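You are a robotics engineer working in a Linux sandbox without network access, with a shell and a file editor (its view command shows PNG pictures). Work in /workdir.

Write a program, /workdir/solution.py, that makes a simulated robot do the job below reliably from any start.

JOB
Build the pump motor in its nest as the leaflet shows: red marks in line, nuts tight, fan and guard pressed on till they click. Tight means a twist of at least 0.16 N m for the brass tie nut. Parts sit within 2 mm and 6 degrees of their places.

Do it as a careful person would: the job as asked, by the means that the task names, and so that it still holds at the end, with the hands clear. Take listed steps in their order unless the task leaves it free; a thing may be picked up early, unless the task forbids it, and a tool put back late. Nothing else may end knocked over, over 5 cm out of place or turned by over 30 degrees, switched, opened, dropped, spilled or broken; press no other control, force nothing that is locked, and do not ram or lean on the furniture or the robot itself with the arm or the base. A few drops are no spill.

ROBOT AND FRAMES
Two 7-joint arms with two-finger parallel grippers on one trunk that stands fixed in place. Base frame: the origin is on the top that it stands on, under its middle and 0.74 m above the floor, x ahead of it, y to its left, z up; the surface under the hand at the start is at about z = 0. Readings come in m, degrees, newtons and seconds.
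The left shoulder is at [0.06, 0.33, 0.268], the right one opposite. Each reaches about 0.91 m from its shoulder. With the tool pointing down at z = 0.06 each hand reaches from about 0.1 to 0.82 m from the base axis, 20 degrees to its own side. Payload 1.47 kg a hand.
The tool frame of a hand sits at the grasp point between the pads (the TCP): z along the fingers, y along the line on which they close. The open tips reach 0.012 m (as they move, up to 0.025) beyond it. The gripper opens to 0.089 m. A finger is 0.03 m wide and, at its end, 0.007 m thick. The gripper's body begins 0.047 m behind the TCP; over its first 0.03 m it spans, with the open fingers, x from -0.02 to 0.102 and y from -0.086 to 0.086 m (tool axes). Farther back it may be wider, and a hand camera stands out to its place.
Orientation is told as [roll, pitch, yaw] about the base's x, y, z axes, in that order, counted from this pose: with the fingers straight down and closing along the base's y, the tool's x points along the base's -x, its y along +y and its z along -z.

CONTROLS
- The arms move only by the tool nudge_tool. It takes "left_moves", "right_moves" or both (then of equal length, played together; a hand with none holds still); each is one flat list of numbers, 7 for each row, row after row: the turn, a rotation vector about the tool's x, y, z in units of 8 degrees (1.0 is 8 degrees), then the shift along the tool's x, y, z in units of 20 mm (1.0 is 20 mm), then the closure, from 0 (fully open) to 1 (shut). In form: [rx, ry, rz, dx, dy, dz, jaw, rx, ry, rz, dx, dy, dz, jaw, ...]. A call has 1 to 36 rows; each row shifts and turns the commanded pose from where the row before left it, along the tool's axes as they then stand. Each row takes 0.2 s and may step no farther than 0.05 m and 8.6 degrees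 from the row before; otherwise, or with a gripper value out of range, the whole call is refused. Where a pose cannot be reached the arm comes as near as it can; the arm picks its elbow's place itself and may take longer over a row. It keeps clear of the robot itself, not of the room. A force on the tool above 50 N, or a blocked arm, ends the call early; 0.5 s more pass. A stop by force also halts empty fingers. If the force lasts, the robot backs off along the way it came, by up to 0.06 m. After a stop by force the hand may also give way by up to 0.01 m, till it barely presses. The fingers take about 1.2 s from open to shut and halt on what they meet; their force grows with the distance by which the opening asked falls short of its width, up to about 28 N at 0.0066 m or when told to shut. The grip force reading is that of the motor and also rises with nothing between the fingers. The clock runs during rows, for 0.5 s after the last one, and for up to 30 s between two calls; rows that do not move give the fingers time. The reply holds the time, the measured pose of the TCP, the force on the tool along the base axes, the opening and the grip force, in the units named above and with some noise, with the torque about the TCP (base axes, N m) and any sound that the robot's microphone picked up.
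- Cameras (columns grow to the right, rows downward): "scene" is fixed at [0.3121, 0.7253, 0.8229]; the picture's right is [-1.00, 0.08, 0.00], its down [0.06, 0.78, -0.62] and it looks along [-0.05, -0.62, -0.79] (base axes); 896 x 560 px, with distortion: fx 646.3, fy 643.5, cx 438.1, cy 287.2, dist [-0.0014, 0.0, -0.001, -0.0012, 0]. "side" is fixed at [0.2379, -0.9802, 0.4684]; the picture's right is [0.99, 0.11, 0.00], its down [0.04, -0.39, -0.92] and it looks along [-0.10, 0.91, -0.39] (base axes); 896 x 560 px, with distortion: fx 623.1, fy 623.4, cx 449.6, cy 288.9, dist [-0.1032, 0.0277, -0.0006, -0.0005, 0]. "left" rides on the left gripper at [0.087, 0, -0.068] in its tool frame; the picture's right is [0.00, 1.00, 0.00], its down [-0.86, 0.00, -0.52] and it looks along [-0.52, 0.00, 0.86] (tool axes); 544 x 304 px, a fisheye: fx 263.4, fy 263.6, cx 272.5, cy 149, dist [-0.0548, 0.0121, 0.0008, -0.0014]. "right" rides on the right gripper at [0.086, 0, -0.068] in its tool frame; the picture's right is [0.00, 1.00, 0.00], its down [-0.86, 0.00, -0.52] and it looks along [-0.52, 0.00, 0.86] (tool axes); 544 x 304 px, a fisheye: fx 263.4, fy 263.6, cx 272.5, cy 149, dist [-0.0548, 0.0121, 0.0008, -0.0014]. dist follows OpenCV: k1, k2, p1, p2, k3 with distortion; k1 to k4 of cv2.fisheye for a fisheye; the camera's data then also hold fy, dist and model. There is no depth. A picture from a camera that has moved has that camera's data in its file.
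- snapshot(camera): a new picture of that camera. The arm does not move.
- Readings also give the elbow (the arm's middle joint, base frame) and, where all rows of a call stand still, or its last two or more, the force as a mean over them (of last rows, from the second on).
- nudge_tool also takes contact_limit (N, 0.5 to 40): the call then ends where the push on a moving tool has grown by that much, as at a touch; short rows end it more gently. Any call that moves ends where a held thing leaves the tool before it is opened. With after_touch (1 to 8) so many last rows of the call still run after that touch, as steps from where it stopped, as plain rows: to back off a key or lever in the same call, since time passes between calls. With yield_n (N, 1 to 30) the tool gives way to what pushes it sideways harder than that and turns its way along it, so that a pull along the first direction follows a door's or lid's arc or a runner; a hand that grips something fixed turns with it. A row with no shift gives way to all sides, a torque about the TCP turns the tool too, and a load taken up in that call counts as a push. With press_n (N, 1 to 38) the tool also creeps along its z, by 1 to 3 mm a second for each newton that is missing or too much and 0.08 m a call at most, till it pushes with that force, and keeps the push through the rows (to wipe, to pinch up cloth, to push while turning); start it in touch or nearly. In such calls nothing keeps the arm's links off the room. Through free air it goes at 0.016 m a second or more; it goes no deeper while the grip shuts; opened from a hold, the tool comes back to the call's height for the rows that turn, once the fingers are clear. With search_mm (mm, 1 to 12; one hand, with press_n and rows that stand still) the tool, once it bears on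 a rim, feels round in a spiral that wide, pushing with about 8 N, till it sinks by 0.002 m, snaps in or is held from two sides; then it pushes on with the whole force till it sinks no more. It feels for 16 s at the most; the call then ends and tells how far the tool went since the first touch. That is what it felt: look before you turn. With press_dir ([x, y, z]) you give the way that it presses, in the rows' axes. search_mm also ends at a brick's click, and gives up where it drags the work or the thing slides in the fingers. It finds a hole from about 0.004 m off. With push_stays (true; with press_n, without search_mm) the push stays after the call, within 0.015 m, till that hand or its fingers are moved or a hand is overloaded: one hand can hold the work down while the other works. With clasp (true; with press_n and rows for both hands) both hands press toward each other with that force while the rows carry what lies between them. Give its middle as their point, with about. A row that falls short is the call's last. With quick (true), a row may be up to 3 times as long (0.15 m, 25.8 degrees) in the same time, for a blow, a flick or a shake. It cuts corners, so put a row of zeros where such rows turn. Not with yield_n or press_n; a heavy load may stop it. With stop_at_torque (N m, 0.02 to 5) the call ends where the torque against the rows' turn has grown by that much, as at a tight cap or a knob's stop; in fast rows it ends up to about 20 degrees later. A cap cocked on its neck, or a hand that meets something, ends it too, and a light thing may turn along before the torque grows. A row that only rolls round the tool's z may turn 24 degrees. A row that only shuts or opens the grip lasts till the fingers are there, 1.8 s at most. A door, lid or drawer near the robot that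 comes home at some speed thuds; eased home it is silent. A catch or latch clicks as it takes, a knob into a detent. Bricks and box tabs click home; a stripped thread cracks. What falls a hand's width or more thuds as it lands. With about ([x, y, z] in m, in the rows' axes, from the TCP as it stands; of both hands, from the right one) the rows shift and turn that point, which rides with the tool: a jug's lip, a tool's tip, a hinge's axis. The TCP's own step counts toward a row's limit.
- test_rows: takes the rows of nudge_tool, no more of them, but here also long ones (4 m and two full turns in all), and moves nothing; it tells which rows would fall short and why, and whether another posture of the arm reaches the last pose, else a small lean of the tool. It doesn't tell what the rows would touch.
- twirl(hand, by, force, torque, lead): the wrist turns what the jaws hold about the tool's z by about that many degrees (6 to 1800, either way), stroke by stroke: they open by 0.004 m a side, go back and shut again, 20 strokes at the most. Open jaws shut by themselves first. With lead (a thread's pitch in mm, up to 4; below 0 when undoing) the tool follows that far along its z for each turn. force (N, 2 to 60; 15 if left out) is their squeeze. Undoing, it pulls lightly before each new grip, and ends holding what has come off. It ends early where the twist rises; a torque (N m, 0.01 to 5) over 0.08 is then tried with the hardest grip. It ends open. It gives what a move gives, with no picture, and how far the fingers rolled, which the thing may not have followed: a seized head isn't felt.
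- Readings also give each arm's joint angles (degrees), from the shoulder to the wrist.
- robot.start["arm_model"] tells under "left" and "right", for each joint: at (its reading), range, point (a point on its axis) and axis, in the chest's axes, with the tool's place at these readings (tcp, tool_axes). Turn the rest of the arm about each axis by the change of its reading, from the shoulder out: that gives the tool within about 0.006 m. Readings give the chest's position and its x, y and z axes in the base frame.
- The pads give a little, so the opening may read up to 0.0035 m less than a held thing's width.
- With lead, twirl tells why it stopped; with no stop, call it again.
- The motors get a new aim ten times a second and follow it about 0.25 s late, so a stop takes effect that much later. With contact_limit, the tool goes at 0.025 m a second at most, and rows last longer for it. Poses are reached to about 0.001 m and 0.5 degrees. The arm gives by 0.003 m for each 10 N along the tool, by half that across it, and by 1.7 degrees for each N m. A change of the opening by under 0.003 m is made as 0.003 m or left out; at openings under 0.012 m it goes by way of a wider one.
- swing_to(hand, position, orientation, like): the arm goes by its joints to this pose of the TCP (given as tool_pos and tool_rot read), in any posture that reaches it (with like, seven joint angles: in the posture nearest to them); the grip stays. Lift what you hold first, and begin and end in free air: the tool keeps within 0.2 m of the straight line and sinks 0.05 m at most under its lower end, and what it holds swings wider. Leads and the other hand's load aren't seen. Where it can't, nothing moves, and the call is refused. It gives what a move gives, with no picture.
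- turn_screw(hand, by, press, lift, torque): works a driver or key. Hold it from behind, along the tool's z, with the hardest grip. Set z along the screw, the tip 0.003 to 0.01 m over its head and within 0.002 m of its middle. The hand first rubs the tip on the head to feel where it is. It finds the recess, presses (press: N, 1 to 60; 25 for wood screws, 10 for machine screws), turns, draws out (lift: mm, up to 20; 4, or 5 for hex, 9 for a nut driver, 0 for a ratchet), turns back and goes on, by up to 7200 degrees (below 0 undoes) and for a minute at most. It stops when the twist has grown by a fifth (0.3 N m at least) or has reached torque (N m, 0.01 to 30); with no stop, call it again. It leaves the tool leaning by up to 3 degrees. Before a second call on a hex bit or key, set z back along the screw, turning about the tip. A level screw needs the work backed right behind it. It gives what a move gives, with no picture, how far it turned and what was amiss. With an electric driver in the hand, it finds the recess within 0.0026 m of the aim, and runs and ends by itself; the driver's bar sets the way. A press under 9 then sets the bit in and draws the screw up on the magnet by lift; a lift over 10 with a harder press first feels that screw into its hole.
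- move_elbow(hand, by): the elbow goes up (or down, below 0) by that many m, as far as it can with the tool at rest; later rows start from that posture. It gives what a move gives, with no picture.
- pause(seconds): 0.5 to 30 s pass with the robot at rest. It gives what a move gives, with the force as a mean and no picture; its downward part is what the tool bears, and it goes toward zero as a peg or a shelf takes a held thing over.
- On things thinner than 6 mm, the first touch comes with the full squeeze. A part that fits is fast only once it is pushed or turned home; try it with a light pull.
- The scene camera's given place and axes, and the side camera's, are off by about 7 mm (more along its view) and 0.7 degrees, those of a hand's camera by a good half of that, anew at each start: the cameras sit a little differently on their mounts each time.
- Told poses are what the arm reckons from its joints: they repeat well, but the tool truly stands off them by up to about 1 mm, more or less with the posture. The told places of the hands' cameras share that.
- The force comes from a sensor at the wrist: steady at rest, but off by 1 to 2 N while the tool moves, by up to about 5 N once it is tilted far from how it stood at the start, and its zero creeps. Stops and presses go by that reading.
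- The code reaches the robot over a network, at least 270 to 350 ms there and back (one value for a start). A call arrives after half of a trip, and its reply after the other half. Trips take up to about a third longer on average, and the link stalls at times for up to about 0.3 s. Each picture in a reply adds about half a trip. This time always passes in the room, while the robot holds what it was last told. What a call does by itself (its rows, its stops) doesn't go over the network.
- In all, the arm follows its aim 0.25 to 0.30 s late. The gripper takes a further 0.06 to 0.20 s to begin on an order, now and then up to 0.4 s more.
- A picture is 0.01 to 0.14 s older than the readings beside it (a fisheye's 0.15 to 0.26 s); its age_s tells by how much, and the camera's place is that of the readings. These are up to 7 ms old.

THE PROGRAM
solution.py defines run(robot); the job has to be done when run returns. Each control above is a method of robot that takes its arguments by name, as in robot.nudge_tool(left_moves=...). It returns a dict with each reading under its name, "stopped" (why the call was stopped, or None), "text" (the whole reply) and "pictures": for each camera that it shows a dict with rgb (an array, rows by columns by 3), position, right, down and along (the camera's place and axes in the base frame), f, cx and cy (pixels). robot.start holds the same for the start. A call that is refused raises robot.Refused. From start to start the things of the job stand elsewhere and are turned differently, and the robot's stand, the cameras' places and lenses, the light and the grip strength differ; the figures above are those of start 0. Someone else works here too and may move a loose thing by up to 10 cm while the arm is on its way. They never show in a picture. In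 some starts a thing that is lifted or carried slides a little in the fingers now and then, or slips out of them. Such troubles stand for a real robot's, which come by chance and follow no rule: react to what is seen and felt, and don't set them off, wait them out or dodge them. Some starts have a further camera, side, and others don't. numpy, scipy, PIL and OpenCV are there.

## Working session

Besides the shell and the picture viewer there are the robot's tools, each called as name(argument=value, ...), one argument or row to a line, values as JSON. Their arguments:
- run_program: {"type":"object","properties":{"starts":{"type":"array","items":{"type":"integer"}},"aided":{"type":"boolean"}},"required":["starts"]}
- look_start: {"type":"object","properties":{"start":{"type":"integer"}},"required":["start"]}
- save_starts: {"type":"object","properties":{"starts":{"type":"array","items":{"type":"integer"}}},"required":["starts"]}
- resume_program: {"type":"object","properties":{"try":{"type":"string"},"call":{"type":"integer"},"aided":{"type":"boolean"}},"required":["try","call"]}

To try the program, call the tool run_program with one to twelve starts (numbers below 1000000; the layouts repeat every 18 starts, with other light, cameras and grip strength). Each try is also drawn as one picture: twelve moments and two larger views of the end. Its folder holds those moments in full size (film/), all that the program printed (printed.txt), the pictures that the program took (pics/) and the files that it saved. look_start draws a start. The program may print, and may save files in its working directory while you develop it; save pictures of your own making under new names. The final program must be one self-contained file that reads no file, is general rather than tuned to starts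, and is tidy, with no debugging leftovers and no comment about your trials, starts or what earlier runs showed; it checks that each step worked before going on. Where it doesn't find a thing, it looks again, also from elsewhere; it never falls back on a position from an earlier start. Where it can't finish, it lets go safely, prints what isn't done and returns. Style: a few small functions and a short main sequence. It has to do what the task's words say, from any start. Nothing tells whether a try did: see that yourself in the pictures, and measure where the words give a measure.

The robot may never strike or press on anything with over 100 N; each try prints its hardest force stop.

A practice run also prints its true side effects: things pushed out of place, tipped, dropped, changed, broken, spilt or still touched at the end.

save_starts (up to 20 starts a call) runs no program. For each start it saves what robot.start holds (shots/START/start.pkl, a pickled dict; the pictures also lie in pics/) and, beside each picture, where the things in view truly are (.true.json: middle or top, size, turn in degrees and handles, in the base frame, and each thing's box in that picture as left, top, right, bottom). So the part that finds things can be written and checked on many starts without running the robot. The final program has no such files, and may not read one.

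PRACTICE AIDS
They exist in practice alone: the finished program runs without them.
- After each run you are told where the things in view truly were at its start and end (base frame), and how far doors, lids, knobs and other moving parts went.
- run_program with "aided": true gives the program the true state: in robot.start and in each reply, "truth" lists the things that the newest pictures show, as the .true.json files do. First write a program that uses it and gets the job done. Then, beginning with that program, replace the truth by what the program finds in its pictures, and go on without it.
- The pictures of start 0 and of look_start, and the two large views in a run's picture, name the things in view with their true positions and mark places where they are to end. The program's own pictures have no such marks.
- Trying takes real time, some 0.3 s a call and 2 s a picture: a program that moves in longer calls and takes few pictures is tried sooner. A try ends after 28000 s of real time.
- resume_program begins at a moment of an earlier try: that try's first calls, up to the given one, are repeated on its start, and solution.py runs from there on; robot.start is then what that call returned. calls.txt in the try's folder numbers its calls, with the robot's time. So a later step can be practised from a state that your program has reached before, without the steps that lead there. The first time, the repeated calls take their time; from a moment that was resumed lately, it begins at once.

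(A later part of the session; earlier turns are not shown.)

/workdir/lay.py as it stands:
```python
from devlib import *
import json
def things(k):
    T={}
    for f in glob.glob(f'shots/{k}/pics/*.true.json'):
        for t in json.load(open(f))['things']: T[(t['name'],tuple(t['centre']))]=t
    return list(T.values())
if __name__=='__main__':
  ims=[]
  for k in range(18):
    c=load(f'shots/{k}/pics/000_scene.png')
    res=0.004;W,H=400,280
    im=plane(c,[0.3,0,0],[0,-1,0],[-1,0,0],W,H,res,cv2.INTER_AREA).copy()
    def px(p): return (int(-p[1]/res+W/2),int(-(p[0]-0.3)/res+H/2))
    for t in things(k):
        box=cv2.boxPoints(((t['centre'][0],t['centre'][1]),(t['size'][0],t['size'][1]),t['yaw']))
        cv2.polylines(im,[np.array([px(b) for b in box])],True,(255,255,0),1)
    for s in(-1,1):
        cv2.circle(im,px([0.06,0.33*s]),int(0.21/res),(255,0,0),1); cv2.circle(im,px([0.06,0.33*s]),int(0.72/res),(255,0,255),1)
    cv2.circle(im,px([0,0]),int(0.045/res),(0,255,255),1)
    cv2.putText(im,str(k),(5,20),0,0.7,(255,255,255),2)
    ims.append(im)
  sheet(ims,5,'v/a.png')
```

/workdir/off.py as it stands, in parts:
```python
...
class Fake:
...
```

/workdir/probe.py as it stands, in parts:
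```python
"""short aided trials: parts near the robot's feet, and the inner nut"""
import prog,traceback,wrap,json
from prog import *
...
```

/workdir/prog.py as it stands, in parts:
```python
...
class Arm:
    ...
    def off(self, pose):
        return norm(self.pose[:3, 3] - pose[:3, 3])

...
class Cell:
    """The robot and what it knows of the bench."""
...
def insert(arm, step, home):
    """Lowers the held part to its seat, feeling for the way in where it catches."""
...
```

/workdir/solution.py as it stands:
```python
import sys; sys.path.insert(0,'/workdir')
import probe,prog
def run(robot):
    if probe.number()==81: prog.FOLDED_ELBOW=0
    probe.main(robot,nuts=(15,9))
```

View /workdir/v/a.png

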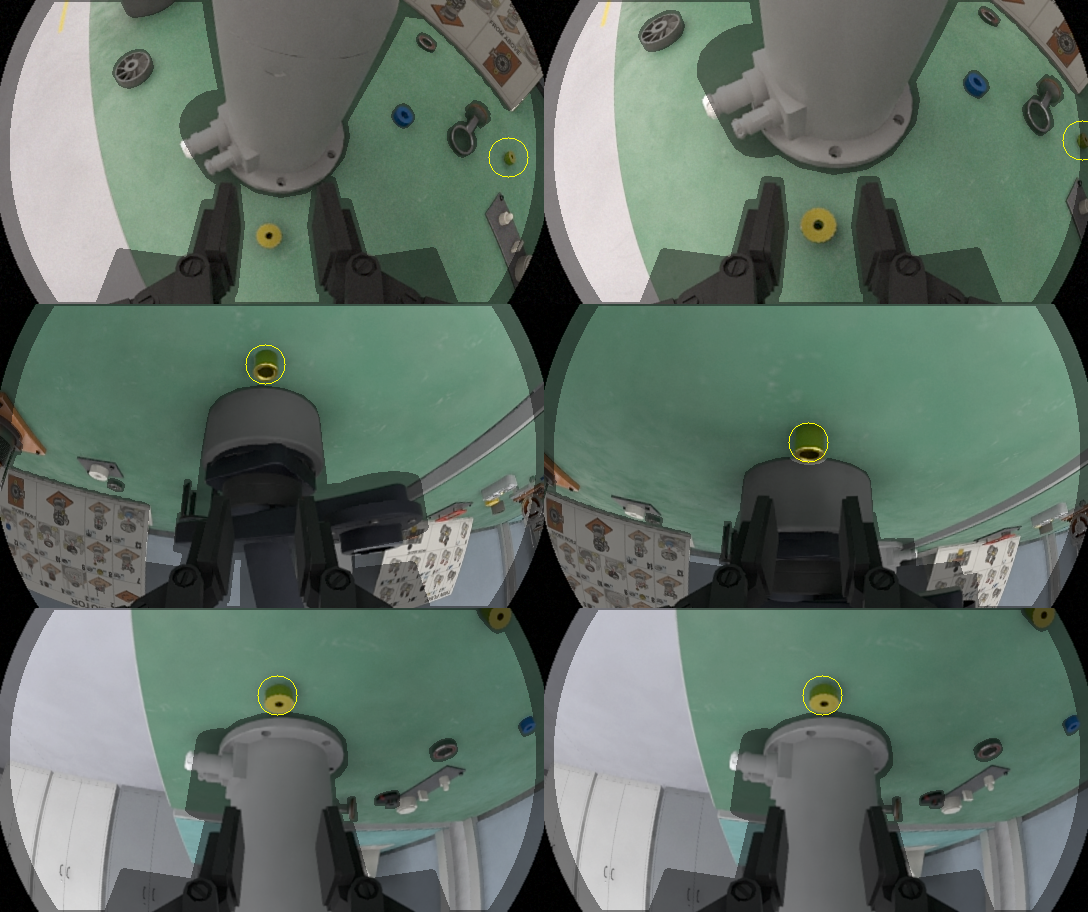

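run_program(
  starts=[72,75,76,79,81,82,83,85,86,87,88],
  aided=true,
)

```text
start 72: the program crashed; ended at 0 s after 0 calls; force stops 0; side effects: none; picture: runs/021_start72/film.png
truly, at the start (base frame, m): end shield middle [0.269, 0.192, 0.039], turned -180.0 degrees; black-sealed bearing middle [0.226, 0.32, 0.004], turned -42.0 degrees; black-sealed bearing middle [0.314, 0.334, 0.004], turned 141.0 degrees; small stator middle [0.408, 0.412, 0.023], turned -8.0 degrees; small rotor middle [0.349, 0.119, 0.053], turned 116.0 degrees; brass spacer middle [0.168, 0.384, 0.008], turned -127.0 degrees; flanged crankcase middle [0.106, 0.085, 0.023], turned -82.0 degrees; weighted eccentric middle [0.264, -0.411, 0.008], turned 167.0 degrees; red-sealed bearing middle [0.235, -0.261, 0.004], turned 129.0 degrees; piston rod middle [0.178, -0.459, 0.01], turned -143.0 degrees; blue collar middle [0.327, -0.168, 0.005], turned -54.0 degrees; brass tie nut middle [0.031, -0.24, 0.007], turned -6.0 degrees; brass tie nut middle [0.134, -0.105, 0.007], turned -85.0 degrees; white fan middle [0.38, -0.003, 0.007], turned -35.0 degrees; four-legged guard middle [0.116, 0.196, 0.033], turned 159.0 degrees; pump motor leaflet middle [0.595, 0.134, 0.133], turned -77.0 degrees
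truly, at the end (base frame, m): end shield middle [0.269, 0.192, 0.039], turned -180.0 degrees; black-sealed bearing middle [0.226, 0.32, 0.004], turned -42.0 degrees; black-sealed bearing middle [0.314, 0.334, 0.004], turned 141.0 degrees; small stator middle [0.408, 0.412, 0.023], turned -8.0 degrees; small rotor middle [0.349, 0.119, 0.053], turned 116.0 degrees; brass spacer middle [0.168, 0.384, 0.008], turned -127.0 degrees; flanged crankcase middle [0.106, 0.085, 0.023], turned -82.0 degrees; weighted eccentric middle [0.264, -0.411, 0.008], turned 167.0 degrees; red-sealed bearing middle [0.235, -0.261, 0.004], turned 129.0 degrees; piston rod middle [0.178, -0.459, 0.01], turned -143.0 degrees; blue collar middle [0.327, -0.168, 0.005], turned -54.0 degrees; brass tie nut middle [0.031, -0.24, 0.007], turned -6.0 degrees; brass tie nut middle [0.134, -0.105, 0.007], turned -85.0 degrees; white fan middle [0.38, -0.003, 0.007], turned -35.0 degrees; four-legged guard middle [0.116, 0.196, 0.033], turned 159.0 degrees; pump motor leaflet middle [0.595, 0.134, 0.133], turned -77.0 degrees
Traceback (most recent call last):
  File "solution.py", line 5, in run
    probe.main(robot,nuts=(15,9))
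    ~~~~~~~~~~^^^^^^^^^^^^^^^^^^^
  File "/workdir/probe.py", line 16, in main
    wrap.patch(spy,cell,('seated',))
    ^^^^^^^^^^
AttributeError: 'function' object has no attribute 'patch'

start 75: the program crashed; ended at 0 s after 0 calls; force stops 0; side effects: none; picture: runs/021_start75/film.png
truly, at the start (base frame, m): end shield middle [0.368, 0.327, 0.039], turned -176.0 degrees; black-sealed bearing middle [0.376, 0.145, 0.004], turned 99.0 degrees; black-sealed bearing middle [0.655, 0.389, 0.004], turned -173.0 degrees; small stator middle [0.737, 0.464, 0.023], turned 129.0 degrees; small rotor middle [0.446, 0.113, 0.053], turned -39.0 degrees; brass spacer middle [0.464, 0.379, 0.008], turned -27.0 degrees; flanged crankcase middle [0.163, 0.048, 0.023], turned 159.0 degrees; weighted eccentric middle [0.084, 0.207, 0.008], turned -139.0 degrees; red-sealed bearing middle [-0.037, 0.19, 0.004], turned 101.0 degrees; piston rod middle [0.084, -0.15, 0.012], turned -61.0 degrees; blue collar middle [0.121, -0.055, 0.005], turned 106.0 degrees; brass tie nut middle [0.146, 0.359, 0.007], turned 14.0 degrees; brass tie nut middle [0.026, 0.144, 0.007], turned 150.0 degrees; white fan middle [0.419, 0.591, 0.007], turned 99.0 degrees; four-legged guard middle [0.532, 0.427, 0.033], turned -45.0 degrees; pump motor leaflet middle [0.473, -0.058, 0.133], turned -134.0 degrees
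truly, at the end (base frame, m): end shield middle [0.368, 0.327, 0.039], turned -176.0 degrees; black-sealed bearing middle [0.376, 0.145, 0.004], turned 99.0 degrees; black-sealed bearing middle [0.655, 0.389, 0.004], turned -173.0 degrees; small stator middle [0.737, 0.464, 0.023], turned 129.0 degrees; small rotor middle [0.446, 0.113, 0.053], turned -39.0 degrees; brass spacer middle [0.464, 0.379, 0.008], turned -27.0 degrees; flanged crankcase middle [0.163, 0.048, 0.023], turned 159.0 degrees; weighted eccentric middle [0.084, 0.207, 0.008], turned -139.0 degrees; red-sealed bearing middle [-0.037, 0.19, 0.004], turned 101.0 degrees; piston rod middle [0.084, -0.15, 0.012], turned -61.0 degrees; blue collar middle [0.121, -0.055, 0.005], turned 106.0 degrees; brass tie nut middle [0.146, 0.359, 0.007], turned 14.0 degrees; brass tie nut middle [0.026, 0.144, 0.007], turned 150.0 degrees; white fan middle [0.419, 0.591, 0.007], turned 99.0 degrees; four-legged guard middle [0.532, 0.427, 0.033], turned -45.0 degrees; pump motor leaflet middle [0.473, -0.058, 0.133], turned -134.0 degrees
Traceback (most recent call last):
  File "solution.py", line 5, in run
    probe.main(robot,nuts=(15,9))
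    ~~~~~~~~~~^^^^^^^^^^^^^^^^^^^
  File "/workdir/probe.py", line 16, in main
    wrap.patch(spy,cell,('seated',))
    ^^^^^^^^^^
AttributeError: 'function' object has no attribute 'patch'

start 76: the program crashed; ended at 0 s after 0 calls; force stops 0; side effects: none; picture: runs/021_start76/film.png
truly, at the start (base frame, m): end shield middle [0.341, 0.565, 0.039], turned -8.0 degrees; black-sealed bearing middle [0.24, 0.511, 0.004], turned 180.0 degrees; black-sealed bearing middle [0.293, 0.157, 0.004], turned -78.0 degrees; small stator middle [0.235, 0.314, 0.023], turned -102.0 degrees; small rotor middle [0.308, 0.34, 0.053], turned -55.0 degrees; brass spacer middle [0.033, 0.429, 0.008], turned -3.0 degrees; flanged crankcase middle [0.051, -0.126, 0.023], turned 153.0 degrees; weighted eccentric middle [0.189, 0.026, 0.015], turned -120.0 degrees; red-sealed bearing middle [0.317, -0.029, 0.004], turned -120.0 degrees; piston rod middle [0.265, -0.302, 0.011], turned 10.0 degrees; blue collar middle [0.182, -0.329, 0.005], turned 11.0 degrees; brass tie nut middle [0.203, 0.218, 0.007], turned -10.0 degrees; brass tie nut middle [0.092, 0.077, 0.007], turned -152.0 degrees; white fan middle [0.325, 0.452, 0.007], turned 69.0 degrees; four-legged guard middle [0.012, 0.179, 0.033], turned -53.0 degrees; pump motor leaflet middle [0.539, 0.096, 0.133], turned -74.0 degrees
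truly, at the end (base frame, m): end shield middle [0.341, 0.565, 0.039], turned -8.0 degrees; black-sealed bearing middle [0.24, 0.511, 0.004], turned 180.0 degrees; black-sealed bearing middle [0.293, 0.157, 0.004], turned -78.0 degrees; small stator middle [0.235, 0.314, 0.023], turned -102.0 degrees; small rotor middle [0.308, 0.34, 0.053], turned -55.0 degrees; brass spacer middle [0.033, 0.429, 0.008], turned -3.0 degrees; flanged crankcase middle [0.051, -0.126, 0.023], turned 153.0 degrees; weighted eccentric middle [0.189, 0.026, 0.015], turned -120.0 degrees; red-sealed bearing middle [0.317, -0.029, 0.004], turned -120.0 degrees; piston rod middle [0.265, -0.302, 0.011], turned 10.0 degrees; blue collar middle [0.182, -0.329, 0.005], turned 11.0 degrees; brass tie nut middle [0.203, 0.218, 0.007], turned -10.0 degrees; brass tie nut middle [0.092, 0.077, 0.007], turned -152.0 degrees; white fan middle [0.325, 0.452, 0.007], turned 69.0 degrees; four-legged guard middle [0.012, 0.179, 0.033], turned -53.0 degrees; pump motor leaflet middle [0.539, 0.096, 0.133], turned -74.0 degrees
Traceback (most recent call last):
  File "solution.py", line 5, in run
    probe.main(robot,nuts=(15,9))
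    ~~~~~~~~~~^^^^^^^^^^^^^^^^^^^
  File "/workdir/probe.py", line 16, in main
    wrap.patch(spy,cell,('seated',))
    ^^^^^^^^^^
AttributeError: 'function' object has no attribute 'patch'

start 79: the program crashed; ended at 0 s after 0 calls; force stops 0; side effects: none; picture: runs/021_start79/film.png
truly, at the start (base frame, m): end shield middle [0.478, 0.266, 0.039], turned 118.0 degrees; black-sealed bearing middle [0.207, -0.053, 0.004], turned -168.0 degrees; black-sealed bearing middle [0.254, 0.346, 0.004], turned 140.0 degrees; small stator middle [0.246, 0.166, 0.023], turned -140.0 degrees; small rotor middle [0.079, 0.039, 0.053], turned 126.0 degrees; brass spacer middle [0.032, 0.123, 0.008], turned 42.0 degrees; flanged crankcase middle [0.413, -0.295, 0.023], turned 34.0 degrees; weighted eccentric middle [0.289, -0.223, 0.015], turned 155.0 degrees; red-sealed bearing middle [0.394, -0.091, 0.004], turned -44.0 degrees; piston rod middle [0.277, -0.415, 0.01], turned -90.0 degrees; blue collar middle [0.152, -0.297, 0.005], turned 119.0 degrees; brass tie nut middle [0.485, -0.411, 0.007], turned -156.0 degrees; brass tie nut middle [0.157, -0.212, 0.007], turned 17.0 degrees; white fan middle [0.134, -0.089, 0.007], turned 27.0 degrees; four-legged guard middle [0.427, 0.043, 0.033], turned -37.0 degrees; pump motor leaflet middle [0.605, -0.13, 0.133], turned -91.0 degrees
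truly, at the end (base frame, m): end shield middle [0.478, 0.266, 0.039], turned 118.0 degrees; black-sealed bearing middle [0.207, -0.053, 0.004], turned -168.0 degrees; black-sealed bearing middle [0.254, 0.346, 0.004], turned 140.0 degrees; small stator middle [0.246, 0.166, 0.023], turned -140.0 degrees; small rotor middle [0.079, 0.039, 0.053], turned 126.0 degrees; brass spacer middle [0.032, 0.123, 0.008], turned 42.0 degrees; flanged crankcase middle [0.413, -0.295, 0.023], turned 34.0 degrees; weighted eccentric middle [0.289, -0.223, 0.015], turned 155.0 degrees; red-sealed bearing middle [0.394, -0.091, 0.004], turned -44.0 degrees; piston rod middle [0.277, -0.415, 0.01], turned -90.0 degrees; blue collar middle [0.152, -0.297, 0.005], turned 119.0 degrees; brass tie nut middle [0.485, -0.411, 0.007], turned -156.0 degrees; brass tie nut middle [0.157, -0.212, 0.007], turned 17.0 degrees; white fan middle [0.134, -0.089, 0.007], turned 27.0 degrees; four-legged guard middle [0.427, 0.043, 0.033], turned -37.0 degrees; pump motor leaflet middle [0.605, -0.13, 0.133], turned -91.0 degrees
Traceback (most recent call last):
  File "solution.py", line 5, in run
    probe.main(robot,nuts=(15,9))
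    ~~~~~~~~~~^^^^^^^^^^^^^^^^^^^
  File "/workdir/probe.py", line 16, in main
    wrap.patch(spy,cell,('seated',))
    ^^^^^^^^^^
AttributeError: 'function' object has no attribute 'patch'

start 81: the program crashed; ended at 0 s after 0 calls; force stops 0; side effects: none; picture: runs/021_start81/film.png
truly, at the start (base frame, m): end shield middle [0.125, 0.118, 0.039], turned -14.0 degrees; black-sealed bearing middle [0.223, 0.411, 0.004], turned -39.0 degrees; black-sealed bearing middle [0.138, 0.244, 0.004], turned -28.0 degrees; small stator middle [0.37, 0.494, 0.023], turned 75.0 degrees; small rotor middle [0.431, 0.294, 0.053], turned -74.0 degrees; brass spacer middle [0.316, 0.259, 0.008], turned 50.0 degrees; flanged crankcase middle [0.14, -0.036, 0.023], turned -80.0 degrees; weighted eccentric middle [0.243, -0.206, 0.008], turned -29.0 degrees; red-sealed bearing middle [0.367, 0.058, 0.004], turned -167.0 degrees; piston rod middle [0.019, -0.153, 0.01], turned 131.0 degrees; blue collar middle [0.389, -0.426, 0.005], turned -120.0 degrees; brass tie nut middle [0.396, -0.077, 0.007], turned 75.0 degrees; brass tie nut middle [0.345, -0.187, 0.007], turned -44.0 degrees; white fan middle [0.223, 0.259, 0.007], turned 101.0 degrees; four-legged guard middle [0.251, 0.158, 0.033], turned -129.0 degrees; pump motor leaflet middle [0.594, 0.028, 0.133], turned -87.0 degrees
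truly, at the end (base frame, m): end shield middle [0.125, 0.118, 0.039], turned -14.0 degrees; black-sealed bearing middle [0.223, 0.411, 0.004], turned -39.0 degrees; black-sealed bearing middle [0.138, 0.244, 0.004], turned -28.0 degrees; small stator middle [0.37, 0.494, 0.023], turned 75.0 degrees; small rotor middle [0.431, 0.294, 0.053], turned -74.0 degrees; brass spacer middle [0.316, 0.259, 0.008], turned 50.0 degrees; flanged crankcase middle [0.14, -0.036, 0.023], turned -80.0 degrees; weighted eccentric middle [0.243, -0.206, 0.008], turned -29.0 degrees; red-sealed bearing middle [0.367, 0.058, 0.004], turned -167.0 degrees; piston rod middle [0.019, -0.153, 0.01], turned 131.0 degrees; blue collar middle [0.389, -0.426, 0.005], turned -120.0 degrees; brass tie nut middle [0.396, -0.077, 0.007], turned 75.0 degrees; brass tie nut middle [0.345, -0.187, 0.007], turned -44.0 degrees; white fan middle [0.223, 0.259, 0.007], turned 101.0 degrees; four-legged guard middle [0.251, 0.158, 0.033], turned -129.0 degrees; pump motor leaflet middle [0.594, 0.028, 0.133], turned -87.0 degrees
Traceback (most recent call last):
  File "solution.py", line 5, in run
    probe.main(robot,nuts=(15,9))
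    ~~~~~~~~~~^^^^^^^^^^^^^^^^^^^
  File "/workdir/probe.py", line 16, in main
    wrap.patch(spy,cell,('seated',))
    ^^^^^^^^^^
AttributeError: 'function' object has no attribute 'patch'

start 82: the program crashed; ended at 0 s after 0 calls; force stops 0; side effects: none; picture: runs/021_start82/film.png
truly, at the start (base frame, m): end shield middle [0.434, -0.189, 0.039], turned 153.0 degrees; black-sealed bearing middle [0.133, -0.208, 0.004], turned 122.0 degrees; black-sealed bearing middle [0.293, 0.006, 0.004], turned -105.0 degrees; small stator middle [0.1, -0.057, 0.023], turned 159.0 degrees; small rotor middle [0.21, -0.139, 0.053], turned 146.0 degrees; brass spacer middle [-0.043, -0.066, 0.008], turned 7.0 degrees; flanged crankcase middle [0.375, -0.332, 0.023], turned 53.0 degrees; weighted eccentric middle [0.286, -0.417, 0.008], turned 92.0 degrees; red-sealed bearing middle [0.243, -0.343, 0.004], turned 126.0 degrees; piston rod middle [0.533, -0.637, 0.01], turned 45.0 degrees; blue collar middle [0.478, -0.366, 0.005], turned 152.0 degrees; brass tie nut middle [0.508, -0.52, 0.007], turned 36.0 degrees; brass tie nut middle [0.717, -0.317, 0.007], turned 91.0 degrees; white fan middle [0.146, 0.265, 0.007], turned 172.0 degrees; four-legged guard middle [0.159, 0.09, 0.033], turned -33.0 degrees; pump motor leaflet middle [0.534, -0.003, 0.133], turned -54.0 degrees
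truly, at the end (base frame, m): end shield middle [0.434, -0.189, 0.039], turned 153.0 degrees; black-sealed bearing middle [0.133, -0.208, 0.004], turned 122.0 degrees; black-sealed bearing middle [0.293, 0.006, 0.004], turned -105.0 degrees; small stator middle [0.1, -0.057, 0.023], turned 159.0 degrees; small rotor middle [0.21, -0.139, 0.053], turned 146.0 degrees; brass spacer middle [-0.043, -0.066, 0.008], turned 7.0 degrees; flanged crankcase middle [0.375, -0.332, 0.023], turned 53.0 degrees; weighted eccentric middle [0.286, -0.417, 0.008], turned 92.0 degrees; red-sealed bearing middle [0.243, -0.343, 0.004], turned 126.0 degrees; piston rod middle [0.533, -0.637, 0.01], turned 45.0 degrees; blue collar middle [0.478, -0.366, 0.005], turned 152.0 degrees; brass tie nut middle [0.508, -0.52, 0.007], turned 36.0 degrees; brass tie nut middle [0.717, -0.317, 0.007], turned 91.0 degrees; white fan middle [0.146, 0.265, 0.007], turned 172.0 degrees; four-legged guard middle [0.159, 0.09, 0.033], turned -33.0 degrees; pump motor leaflet middle [0.534, -0.003, 0.133], turned -54.0 degrees
Traceback (most recent call last):
  File "solution.py", line 5, in run
    probe.main(robot,nuts=(15,9))
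    ~~~~~~~~~~^^^^^^^^^^^^^^^^^^^
  File "/workdir/probe.py", line 16, in main
    wrap.patch(spy,cell,('seated',))
    ^^^^^^^^^^
AttributeError: 'function' object has no attribute 'patch'

start 83: the program crashed; ended at 0 s after 0 calls; force stops 0; side effects: none; picture: runs/021_start83/film.png
truly, at the start (base frame, m): end shield middle [0.0, 0.485, 0.039], turned -152.0 degrees; black-sealed bearing middle [0.306, 0.444, 0.004], turned 137.0 degrees; black-sealed bearing middle [0.043, 0.151, 0.004], turned -49.0 degrees; small stator middle [0.162, 0.511, 0.023], turned -160.0 degrees; small rotor middle [0.372, 0.386, 0.053], turned 160.0 degrees; brass spacer middle [-0.038, 0.241, 0.008], turned -90.0 degrees; flanged crankcase middle [0.347, 0.15, 0.023], turned 12.0 degrees; weighted eccentric middle [0.293, -0.215, 0.009], turned -123.0 degrees; red-sealed bearing middle [0.243, 0.067, 0.004], turned 160.0 degrees; piston rod middle [0.111, -0.095, 0.01], turned -132.0 degrees; blue collar middle [0.36, -0.083, 0.005], turned 159.0 degrees; brass tie nut middle [0.033, 0.243, 0.007], turned -141.0 degrees; brass tie nut middle [0.158, 0.037, 0.007], turned -139.0 degrees; white fan middle [0.292, 0.67, 0.007], turned -86.0 degrees; four-legged guard middle [0.214, 0.369, 0.033], turned 114.0 degrees; pump motor leaflet middle [0.542, 0.275, 0.133], turned -84.0 degrees
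truly, at the end (base frame, m): end shield middle [0.0, 0.485, 0.039], turned -152.0 degrees; black-sealed bearing middle [0.306, 0.444, 0.004], turned 137.0 degrees; black-sealed bearing middle [0.043, 0.151, 0.004], turned -49.0 degrees; small stator middle [0.162, 0.511, 0.023], turned -160.0 degrees; small rotor middle [0.372, 0.386, 0.053], turned 160.0 degrees; brass spacer middle [-0.038, 0.241, 0.008], turned -90.0 degrees; flanged crankcase middle [0.347, 0.15, 0.023], turned 12.0 degrees; weighted eccentric middle [0.293, -0.215, 0.009], turned -123.0 degrees; red-sealed bearing middle [0.243, 0.067, 0.004], turned 160.0 degrees; piston rod middle [0.111, -0.095, 0.01], turned -132.0 degrees; blue collar middle [0.36, -0.083, 0.005], turned 159.0 degrees; brass tie nut middle [0.033, 0.243, 0.007], turned -141.0 degrees; brass tie nut middle [0.158, 0.037, 0.007], turned -139.0 degrees; white fan middle [0.292, 0.67, 0.007], turned -86.0 degrees; four-legged guard middle [0.214, 0.369, 0.033], turned 114.0 degrees; pump motor leaflet middle [0.542, 0.275, 0.133], turned -84.0 degrees
Traceback (most recent call last):
  File "solution.py", line 5, in run
    probe.main(robot,nuts=(15,9))
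    ~~~~~~~~~~^^^^^^^^^^^^^^^^^^^
  File "/workdir/probe.py", line 16, in main
    wrap.patch(spy,cell,('seated',))
    ^^^^^^^^^^
AttributeError: 'function' object has no attribute 'patch'

start 85: the program crashed; ended at 0 s after 0 calls; force stops 0; side effects: none; picture: runs/021_start85/film.png
truly, at the start (base frame, m): end shield middle [0.531, 0.361, 0.039], turned -73.0 degrees; black-sealed bearing middle [0.321, 0.292, 0.004], turned -145.0 degrees; black-sealed bearing middle [0.256, 0.333, 0.004], turned -3.0 degrees; small stator middle [0.701, 0.292, 0.023], turned 75.0 degrees; small rotor middle [0.191, 0.052, 0.053], turned -80.0 degrees; brass spacer middle [0.17, 0.379, 0.008], turned 46.0 degrees; flanged crankcase middle [0.328, 0.053, 0.023], turned 152.0 degrees; weighted eccentric middle [-0.009, 0.121, 0.008], turned 148.0 degrees; red-sealed bearing middle [-0.095, -0.022, 0.004], turned 25.0 degrees; piston rod middle [0.18, 0.151, 0.01], turned -104.0 degrees; blue collar middle [0.143, -0.112, 0.005], turned -91.0 degrees; brass tie nut middle [0.404, 0.153, 0.007], turned 25.0 degrees; brass tie nut middle [0.162, 0.262, 0.007], turned 99.0 degrees; white fan middle [0.418, 0.396, 0.007], turned 136.0 degrees; four-legged guard middle [0.369, 0.51, 0.033], turned -108.0 degrees; pump motor leaflet middle [0.483, -0.056, 0.133], turned -130.0 degrees
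truly, at the end (base frame, m): end shield middle [0.531, 0.361, 0.039], turned -73.0 degrees; black-sealed bearing middle [0.321, 0.292, 0.004], turned -145.0 degrees; black-sealed bearing middle [0.256, 0.333, 0.004], turned -3.0 degrees; small stator middle [0.701, 0.292, 0.023], turned 75.0 degrees; small rotor middle [0.191, 0.052, 0.053], turned -80.0 degrees; brass spacer middle [0.17, 0.379, 0.008], turned 46.0 degrees; flanged crankcase middle [0.328, 0.053, 0.023], turned 152.0 degrees; weighted eccentric middle [-0.009, 0.121, 0.008], turned 148.0 degrees; red-sealed bearing middle [-0.095, -0.022, 0.004], turned 25.0 degrees; piston rod middle [0.18, 0.151, 0.01], turned -104.0 degrees; blue collar middle [0.143, -0.112, 0.005], turned -91.0 degrees; brass tie nut middle [0.404, 0.153, 0.007], turned 25.0 degrees; brass tie nut middle [0.162, 0.262, 0.007], turned 99.0 degrees; white fan middle [0.418, 0.396, 0.007], turned 136.0 degrees; four-legged guard middle [0.369, 0.51, 0.033], turned -108.0 degrees; pump motor leaflet middle [0.483, -0.056, 0.133], turned -130.0 degrees
Traceback (most recent call last):
  File "solution.py", line 5, in run
    probe.main(robot,nuts=(15,9))
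    ~~~~~~~~~~^^^^^^^^^^^^^^^^^^^
  File "/workdir/probe.py", line 16, in main
    wrap.patch(spy,cell,('seated',))
    ^^^^^^^^^^
AttributeError: 'function' object has no attribute 'patch'

start 86: the program crashed; ended at 0 s after 0 calls; force stops 0; side effects: none; picture: runs/021_start86/film.png
truly, at the start (base frame, m): end shield middle [0.002, 0.45, 0.039], turned -175.0 degrees; black-sealed bearing middle [0.351, 0.201, 0.004], turned -95.0 degrees; black-sealed bearing middle [0.054, 0.251, 0.004], turned 15.0 degrees; small stator middle [0.2, 0.384, 0.023], turned 96.0 degrees; small rotor middle [0.202, 0.051, 0.053], turned 65.0 degrees; brass spacer middle [0.332, 0.519, 0.008], turned -68.0 degrees; flanged crankcase middle [0.075, -0.124, 0.023], turned 82.0 degrees; weighted eccentric middle [0.212, -0.092, 0.008], turned -25.0 degrees; red-sealed bearing middle [0.282, -0.005, 0.004], turned 56.0 degrees; piston rod middle [0.337, -0.281, 0.01], turned -142.0 degrees; blue collar middle [0.159, -0.011, 0.005], turned 136.0 degrees; brass tie nut middle [0.126, 0.097, 0.007], turned -100.0 degrees; brass tie nut middle [0.046, 0.179, 0.007], turned -132.0 degrees; white fan middle [0.234, 0.289, 0.007], turned 86.0 degrees; four-legged guard middle [0.195, 0.555, 0.033], turned -120.0 degrees; pump motor leaflet middle [0.506, 0.171, 0.133], turned -87.0 degrees
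truly, at the end (base frame, m): end shield middle [0.002, 0.45, 0.039], turned -175.0 degrees; black-sealed bearing middle [0.351, 0.201, 0.004], turned -95.0 degrees; black-sealed bearing middle [0.054, 0.251, 0.004], turned 15.0 degrees; small stator middle [0.2, 0.384, 0.023], turned 96.0 degrees; small rotor middle [0.202, 0.051, 0.053], turned 65.0 degrees; brass spacer middle [0.332, 0.519, 0.008], turned -68.0 degrees; flanged crankcase middle [0.075, -0.124, 0.023], turned 82.0 degrees; weighted eccentric middle [0.212, -0.092, 0.008], turned -25.0 degrees; red-sealed bearing middle [0.282, -0.005, 0.004], turned 56.0 degrees; piston rod middle [0.337, -0.281, 0.01], turned -142.0 degrees; blue collar middle [0.159, -0.011, 0.005], turned 136.0 degrees; brass tie nut middle [0.126, 0.097, 0.007], turned -100.0 degrees; brass tie nut middle [0.046, 0.179, 0.007], turned -132.0 degrees; white fan middle [0.234, 0.289, 0.007], turned 86.0 degrees; four-legged guard middle [0.195, 0.555, 0.033], turned -120.0 degrees; pump motor leaflet middle [0.506, 0.171, 0.133], turned -87.0 degrees
Traceback (most recent call last):
  File "solution.py", line 5, in run
    probe.main(robot,nuts=(15,9))
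    ~~~~~~~~~~^^^^^^^^^^^^^^^^^^^
  File "/workdir/probe.py", line 16, in main
    wrap.patch(spy,cell,('seated',))
    ^^^^^^^^^^
AttributeError: 'function' object has no attribute 'patch'

start 87: the program crashed; ended at 0 s after 0 calls; force stops 0; side effects: none; picture: runs/021_start87/film.png
truly, at the start (base frame, m): end shield middle [0.189, -0.115, 0.039], turned 104.0 degrees; black-sealed bearing middle [0.019, -0.168, 0.004], turned -76.0 degrees; black-sealed bearing middle [0.273, 0.27, 0.004], turned 175.0 degrees; small stator middle [0.108, 0.065, 0.023], turned -4.0 degrees; small rotor middle [0.268, 0.137, 0.053], turned 98.0 degrees; brass spacer middle [0.233, 0.18, 0.008], turned 175.0 degrees; flanged crankcase middle [0.204, -0.556, 0.023], turned -103.0 degrees; weighted eccentric middle [0.174, -0.287, 0.008], turned -111.0 degrees; red-sealed bearing middle [0.356, -0.299, 0.004], turned -53.0 degrees; piston rod middle [0.281, -0.445, 0.01], turned -170.0 degrees; blue collar middle [0.197, -0.381, 0.005], turned -126.0 degrees; brass tie nut middle [-0.001, -0.414, 0.007], turned 170.0 degrees; brass tie nut middle [0.348, -0.526, 0.007], turned 165.0 degrees; white fan middle [-0.058, -0.166, 0.007], turned 140.0 degrees; four-legged guard middle [0.084, 0.221, 0.033], turned -147.0 degrees; pump motor leaflet middle [0.533, -0.264, 0.133], turned -84.0 degrees
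truly, at the end (base frame, m): end shield middle [0.189, -0.115, 0.039], turned 104.0 degrees; black-sealed bearing middle [0.019, -0.168, 0.004], turned -76.0 degrees; black-sealed bearing middle [0.273, 0.27, 0.004], turned 175.0 degrees; small stator middle [0.108, 0.065, 0.023], turned -4.0 degrees; small rotor middle [0.268, 0.137, 0.053], turned 98.0 degrees; brass spacer middle [0.233, 0.18, 0.008], turned 175.0 degrees; flanged crankcase middle [0.204, -0.556, 0.023], turned -103.0 degrees; weighted eccentric middle [0.174, -0.287, 0.008], turned -111.0 degrees; red-sealed bearing middle [0.356, -0.299, 0.004], turned -53.0 degrees; piston rod middle [0.281, -0.445, 0.01], turned -170.0 degrees; blue collar middle [0.197, -0.381, 0.005], turned -126.0 degrees; brass tie nut middle [-0.001, -0.414, 0.007], turned 170.0 degrees; brass tie nut middle [0.348, -0.526, 0.007], turned 165.0 degrees; white fan middle [-0.058, -0.166, 0.007], turned 140.0 degrees; four-legged guard middle [0.084, 0.221, 0.033], turned -147.0 degrees; pump motor leaflet middle [0.533, -0.264, 0.133], turned -84.0 degrees
Traceback (most recent call last):
  File "solution.py", line 5, in run
    probe.main(robot,nuts=(15,9))
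    ~~~~~~~~~~^^^^^^^^^^^^^^^^^^^
  File "/workdir/probe.py", line 16, in main
    wrap.patch(spy,cell,('seated',))
    ^^^^^^^^^^
AttributeError: 'function' object has no attribute 'patch'

start 88: the program crashed; ended at 0 s after 0 calls; force stops 0; side effects: none; picture: runs/021_start88/film.png
truly, at the start (base frame, m): end shield middle [0.17, 0.074, 0.039], turned 134.0 degrees; black-sealed bearing middle [0.382, -0.148, 0.004], turned -106.0 degrees; black-sealed bearing middle [0.028, -0.132, 0.004], turned -35.0 degrees; small stator middle [0.13, 0.193, 0.023], turned 79.0 degrees; small rotor middle [-0.089, -0.059, 0.053], turned 135.0 degrees; brass spacer middle [-0.085, 0.045, 0.008], turned 114.0 degrees; flanged crankcase middle [0.379, -0.426, 0.023], turned -56.0 degrees; weighted eccentric middle [0.44, -0.187, 0.018], turned -46.0 degrees; red-sealed bearing middle [0.312, -0.575, 0.004], turned 63.0 degrees; piston rod middle [0.587, -0.592, 0.01], turned 138.0 degrees; blue collar middle [0.333, -0.331, 0.005], turned 143.0 degrees; brass tie nut middle [0.425, -0.18, 0.007], turned 52.0 degrees; brass tie nut middle [0.503, -0.35, 0.007], turned -165.0 degrees; white fan middle [0.106, -0.214, 0.007], turned 172.0 degrees; four-legged guard middle [-0.023, 0.117, 0.033], turned 109.0 degrees; pump motor leaflet middle [0.508, -0.005, 0.133], turned -41.0 degrees
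truly, at the end (base frame, m): end shield middle [0.17, 0.074, 0.039], turned 134.0 degrees; black-sealed bearing middle [0.382, -0.148, 0.004], turned -106.0 degrees; black-sealed bearing middle [0.028, -0.132, 0.004], turned -35.0 degrees; small stator middle [0.13, 0.193, 0.023], turned 79.0 degrees; small rotor middle [-0.089, -0.059, 0.053], turned 135.0 degrees; brass spacer middle [-0.085, 0.045, 0.008], turned 114.0 degrees; flanged crankcase middle [0.379, -0.426, 0.023], turned -56.0 degrees; weighted eccentric middle [0.44, -0.187, 0.018], turned -46.0 degrees; red-sealed bearing middle [0.312, -0.575, 0.004], turned 63.0 degrees; piston rod middle [0.587, -0.592, 0.01], turned 138.0 degrees; blue collar middle [0.333, -0.331, 0.005], turned 143.0 degrees; brass tie nut middle [0.425, -0.18, 0.007], turned 52.0 degrees; brass tie nut middle [0.503, -0.35, 0.007], turned -165.0 degrees; white fan middle [0.106, -0.214, 0.007], turned 172.0 degrees; four-legged guard middle [-0.023, 0.117, 0.033], turned 109.0 degrees; pump motor leaflet middle [0.508, -0.005, 0.133], turned -41.0 degrees
Traceback (most recent call last):
  File "solution.py", line 5, in run
    probe.main(robot,nuts=(15,9))
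    ~~~~~~~~~~^^^^^^^^^^^^^^^^^^^
  File "/workdir/probe.py", line 16, in main
    wrap.patch(spy,cell,('seated',))
    ^^^^^^^^^^
AttributeError: 'function' object has no attribute 'patch'
```

```bash
cd /workdir; sed -i 's/import prog,traceback,wrap,json/import prog,traceback,json,wrap as W/; s/\bwrap\./W./g' probe.py; cat > smoke.py <<'E'
"""runs solution.py on a kinematic fake with a fixed picture, to catch crashes: python smoke.py START"""
import sys,os,runpy,signal; sys.path.insert(0,'/workdir')
import off,prog,pickle,numpy as np
k=int(sys.argv[1]); d=f'/tmp/smoke/x_start{k}'; os.makedirs(d,exist_ok=True); os.chdir(d)
f=off.Fake(k%18); f.cell=prog.Cell(f)
class R:
    Refused=off.Fake.Refused; start=f.start; n=0
    def __getattr__(s,name):
        def call(**kw):
            R.n+=1
            if R.n>int(sys.argv[2]): raise SystemExit('smoke ok')
            if name=='snapshot': return dict(f.r,pictures=f.start['pictures'])
            f.cell.reading=f.r; return getattr(f,name)(**kw)
        return call
prog.calibrate=lambda V,N:(V[0].arm.mount,N,1)
runpy.run_path('/workdir/solution.py')['run'](R())
E
python smoke.py 72 100 2>&1 | tail -5; tail -3 /tmp/smoke/x_start72/log.txt | cut -c1-150; OMP_NUM_THREADS=1 python off.py 15 9 | cut -c1-250
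```

```text
done
PRINT done
== end at call 88 cpu 4
89 0.0 swing r  p[23.2 -748.4 380.0] r[0.0 0.0 85.0] F[0.0 0.0 0.0] g89.0 q[-95 -11 0 103 0 87 0] 
15 15s {'swing': 142, 'nudge': 361} XX|X| bad56 ecc:r*1/-20s40 | shi:r bea:r sta:r rot:r spa:r cra:r nut:r nut:r*1/-15s40 nut:r bea:r*1/-10s40 bea:r ecc:r bea:r rod:rs40 col:r*1/-10s40 col:r fan:rs120 gua:l*1/-15b13s40 gua:l
9 8s {'swing': 133, 'nudge': 286} |X| bad0 | shi:r bea:r*1/-20b31s40 bea:r sta:l rot:l spa:l cra:l nut:r nut:r bea:l*1/-10 bea:l ecc:l bea:l rod:r col:r fan:rs40 gua:r
```

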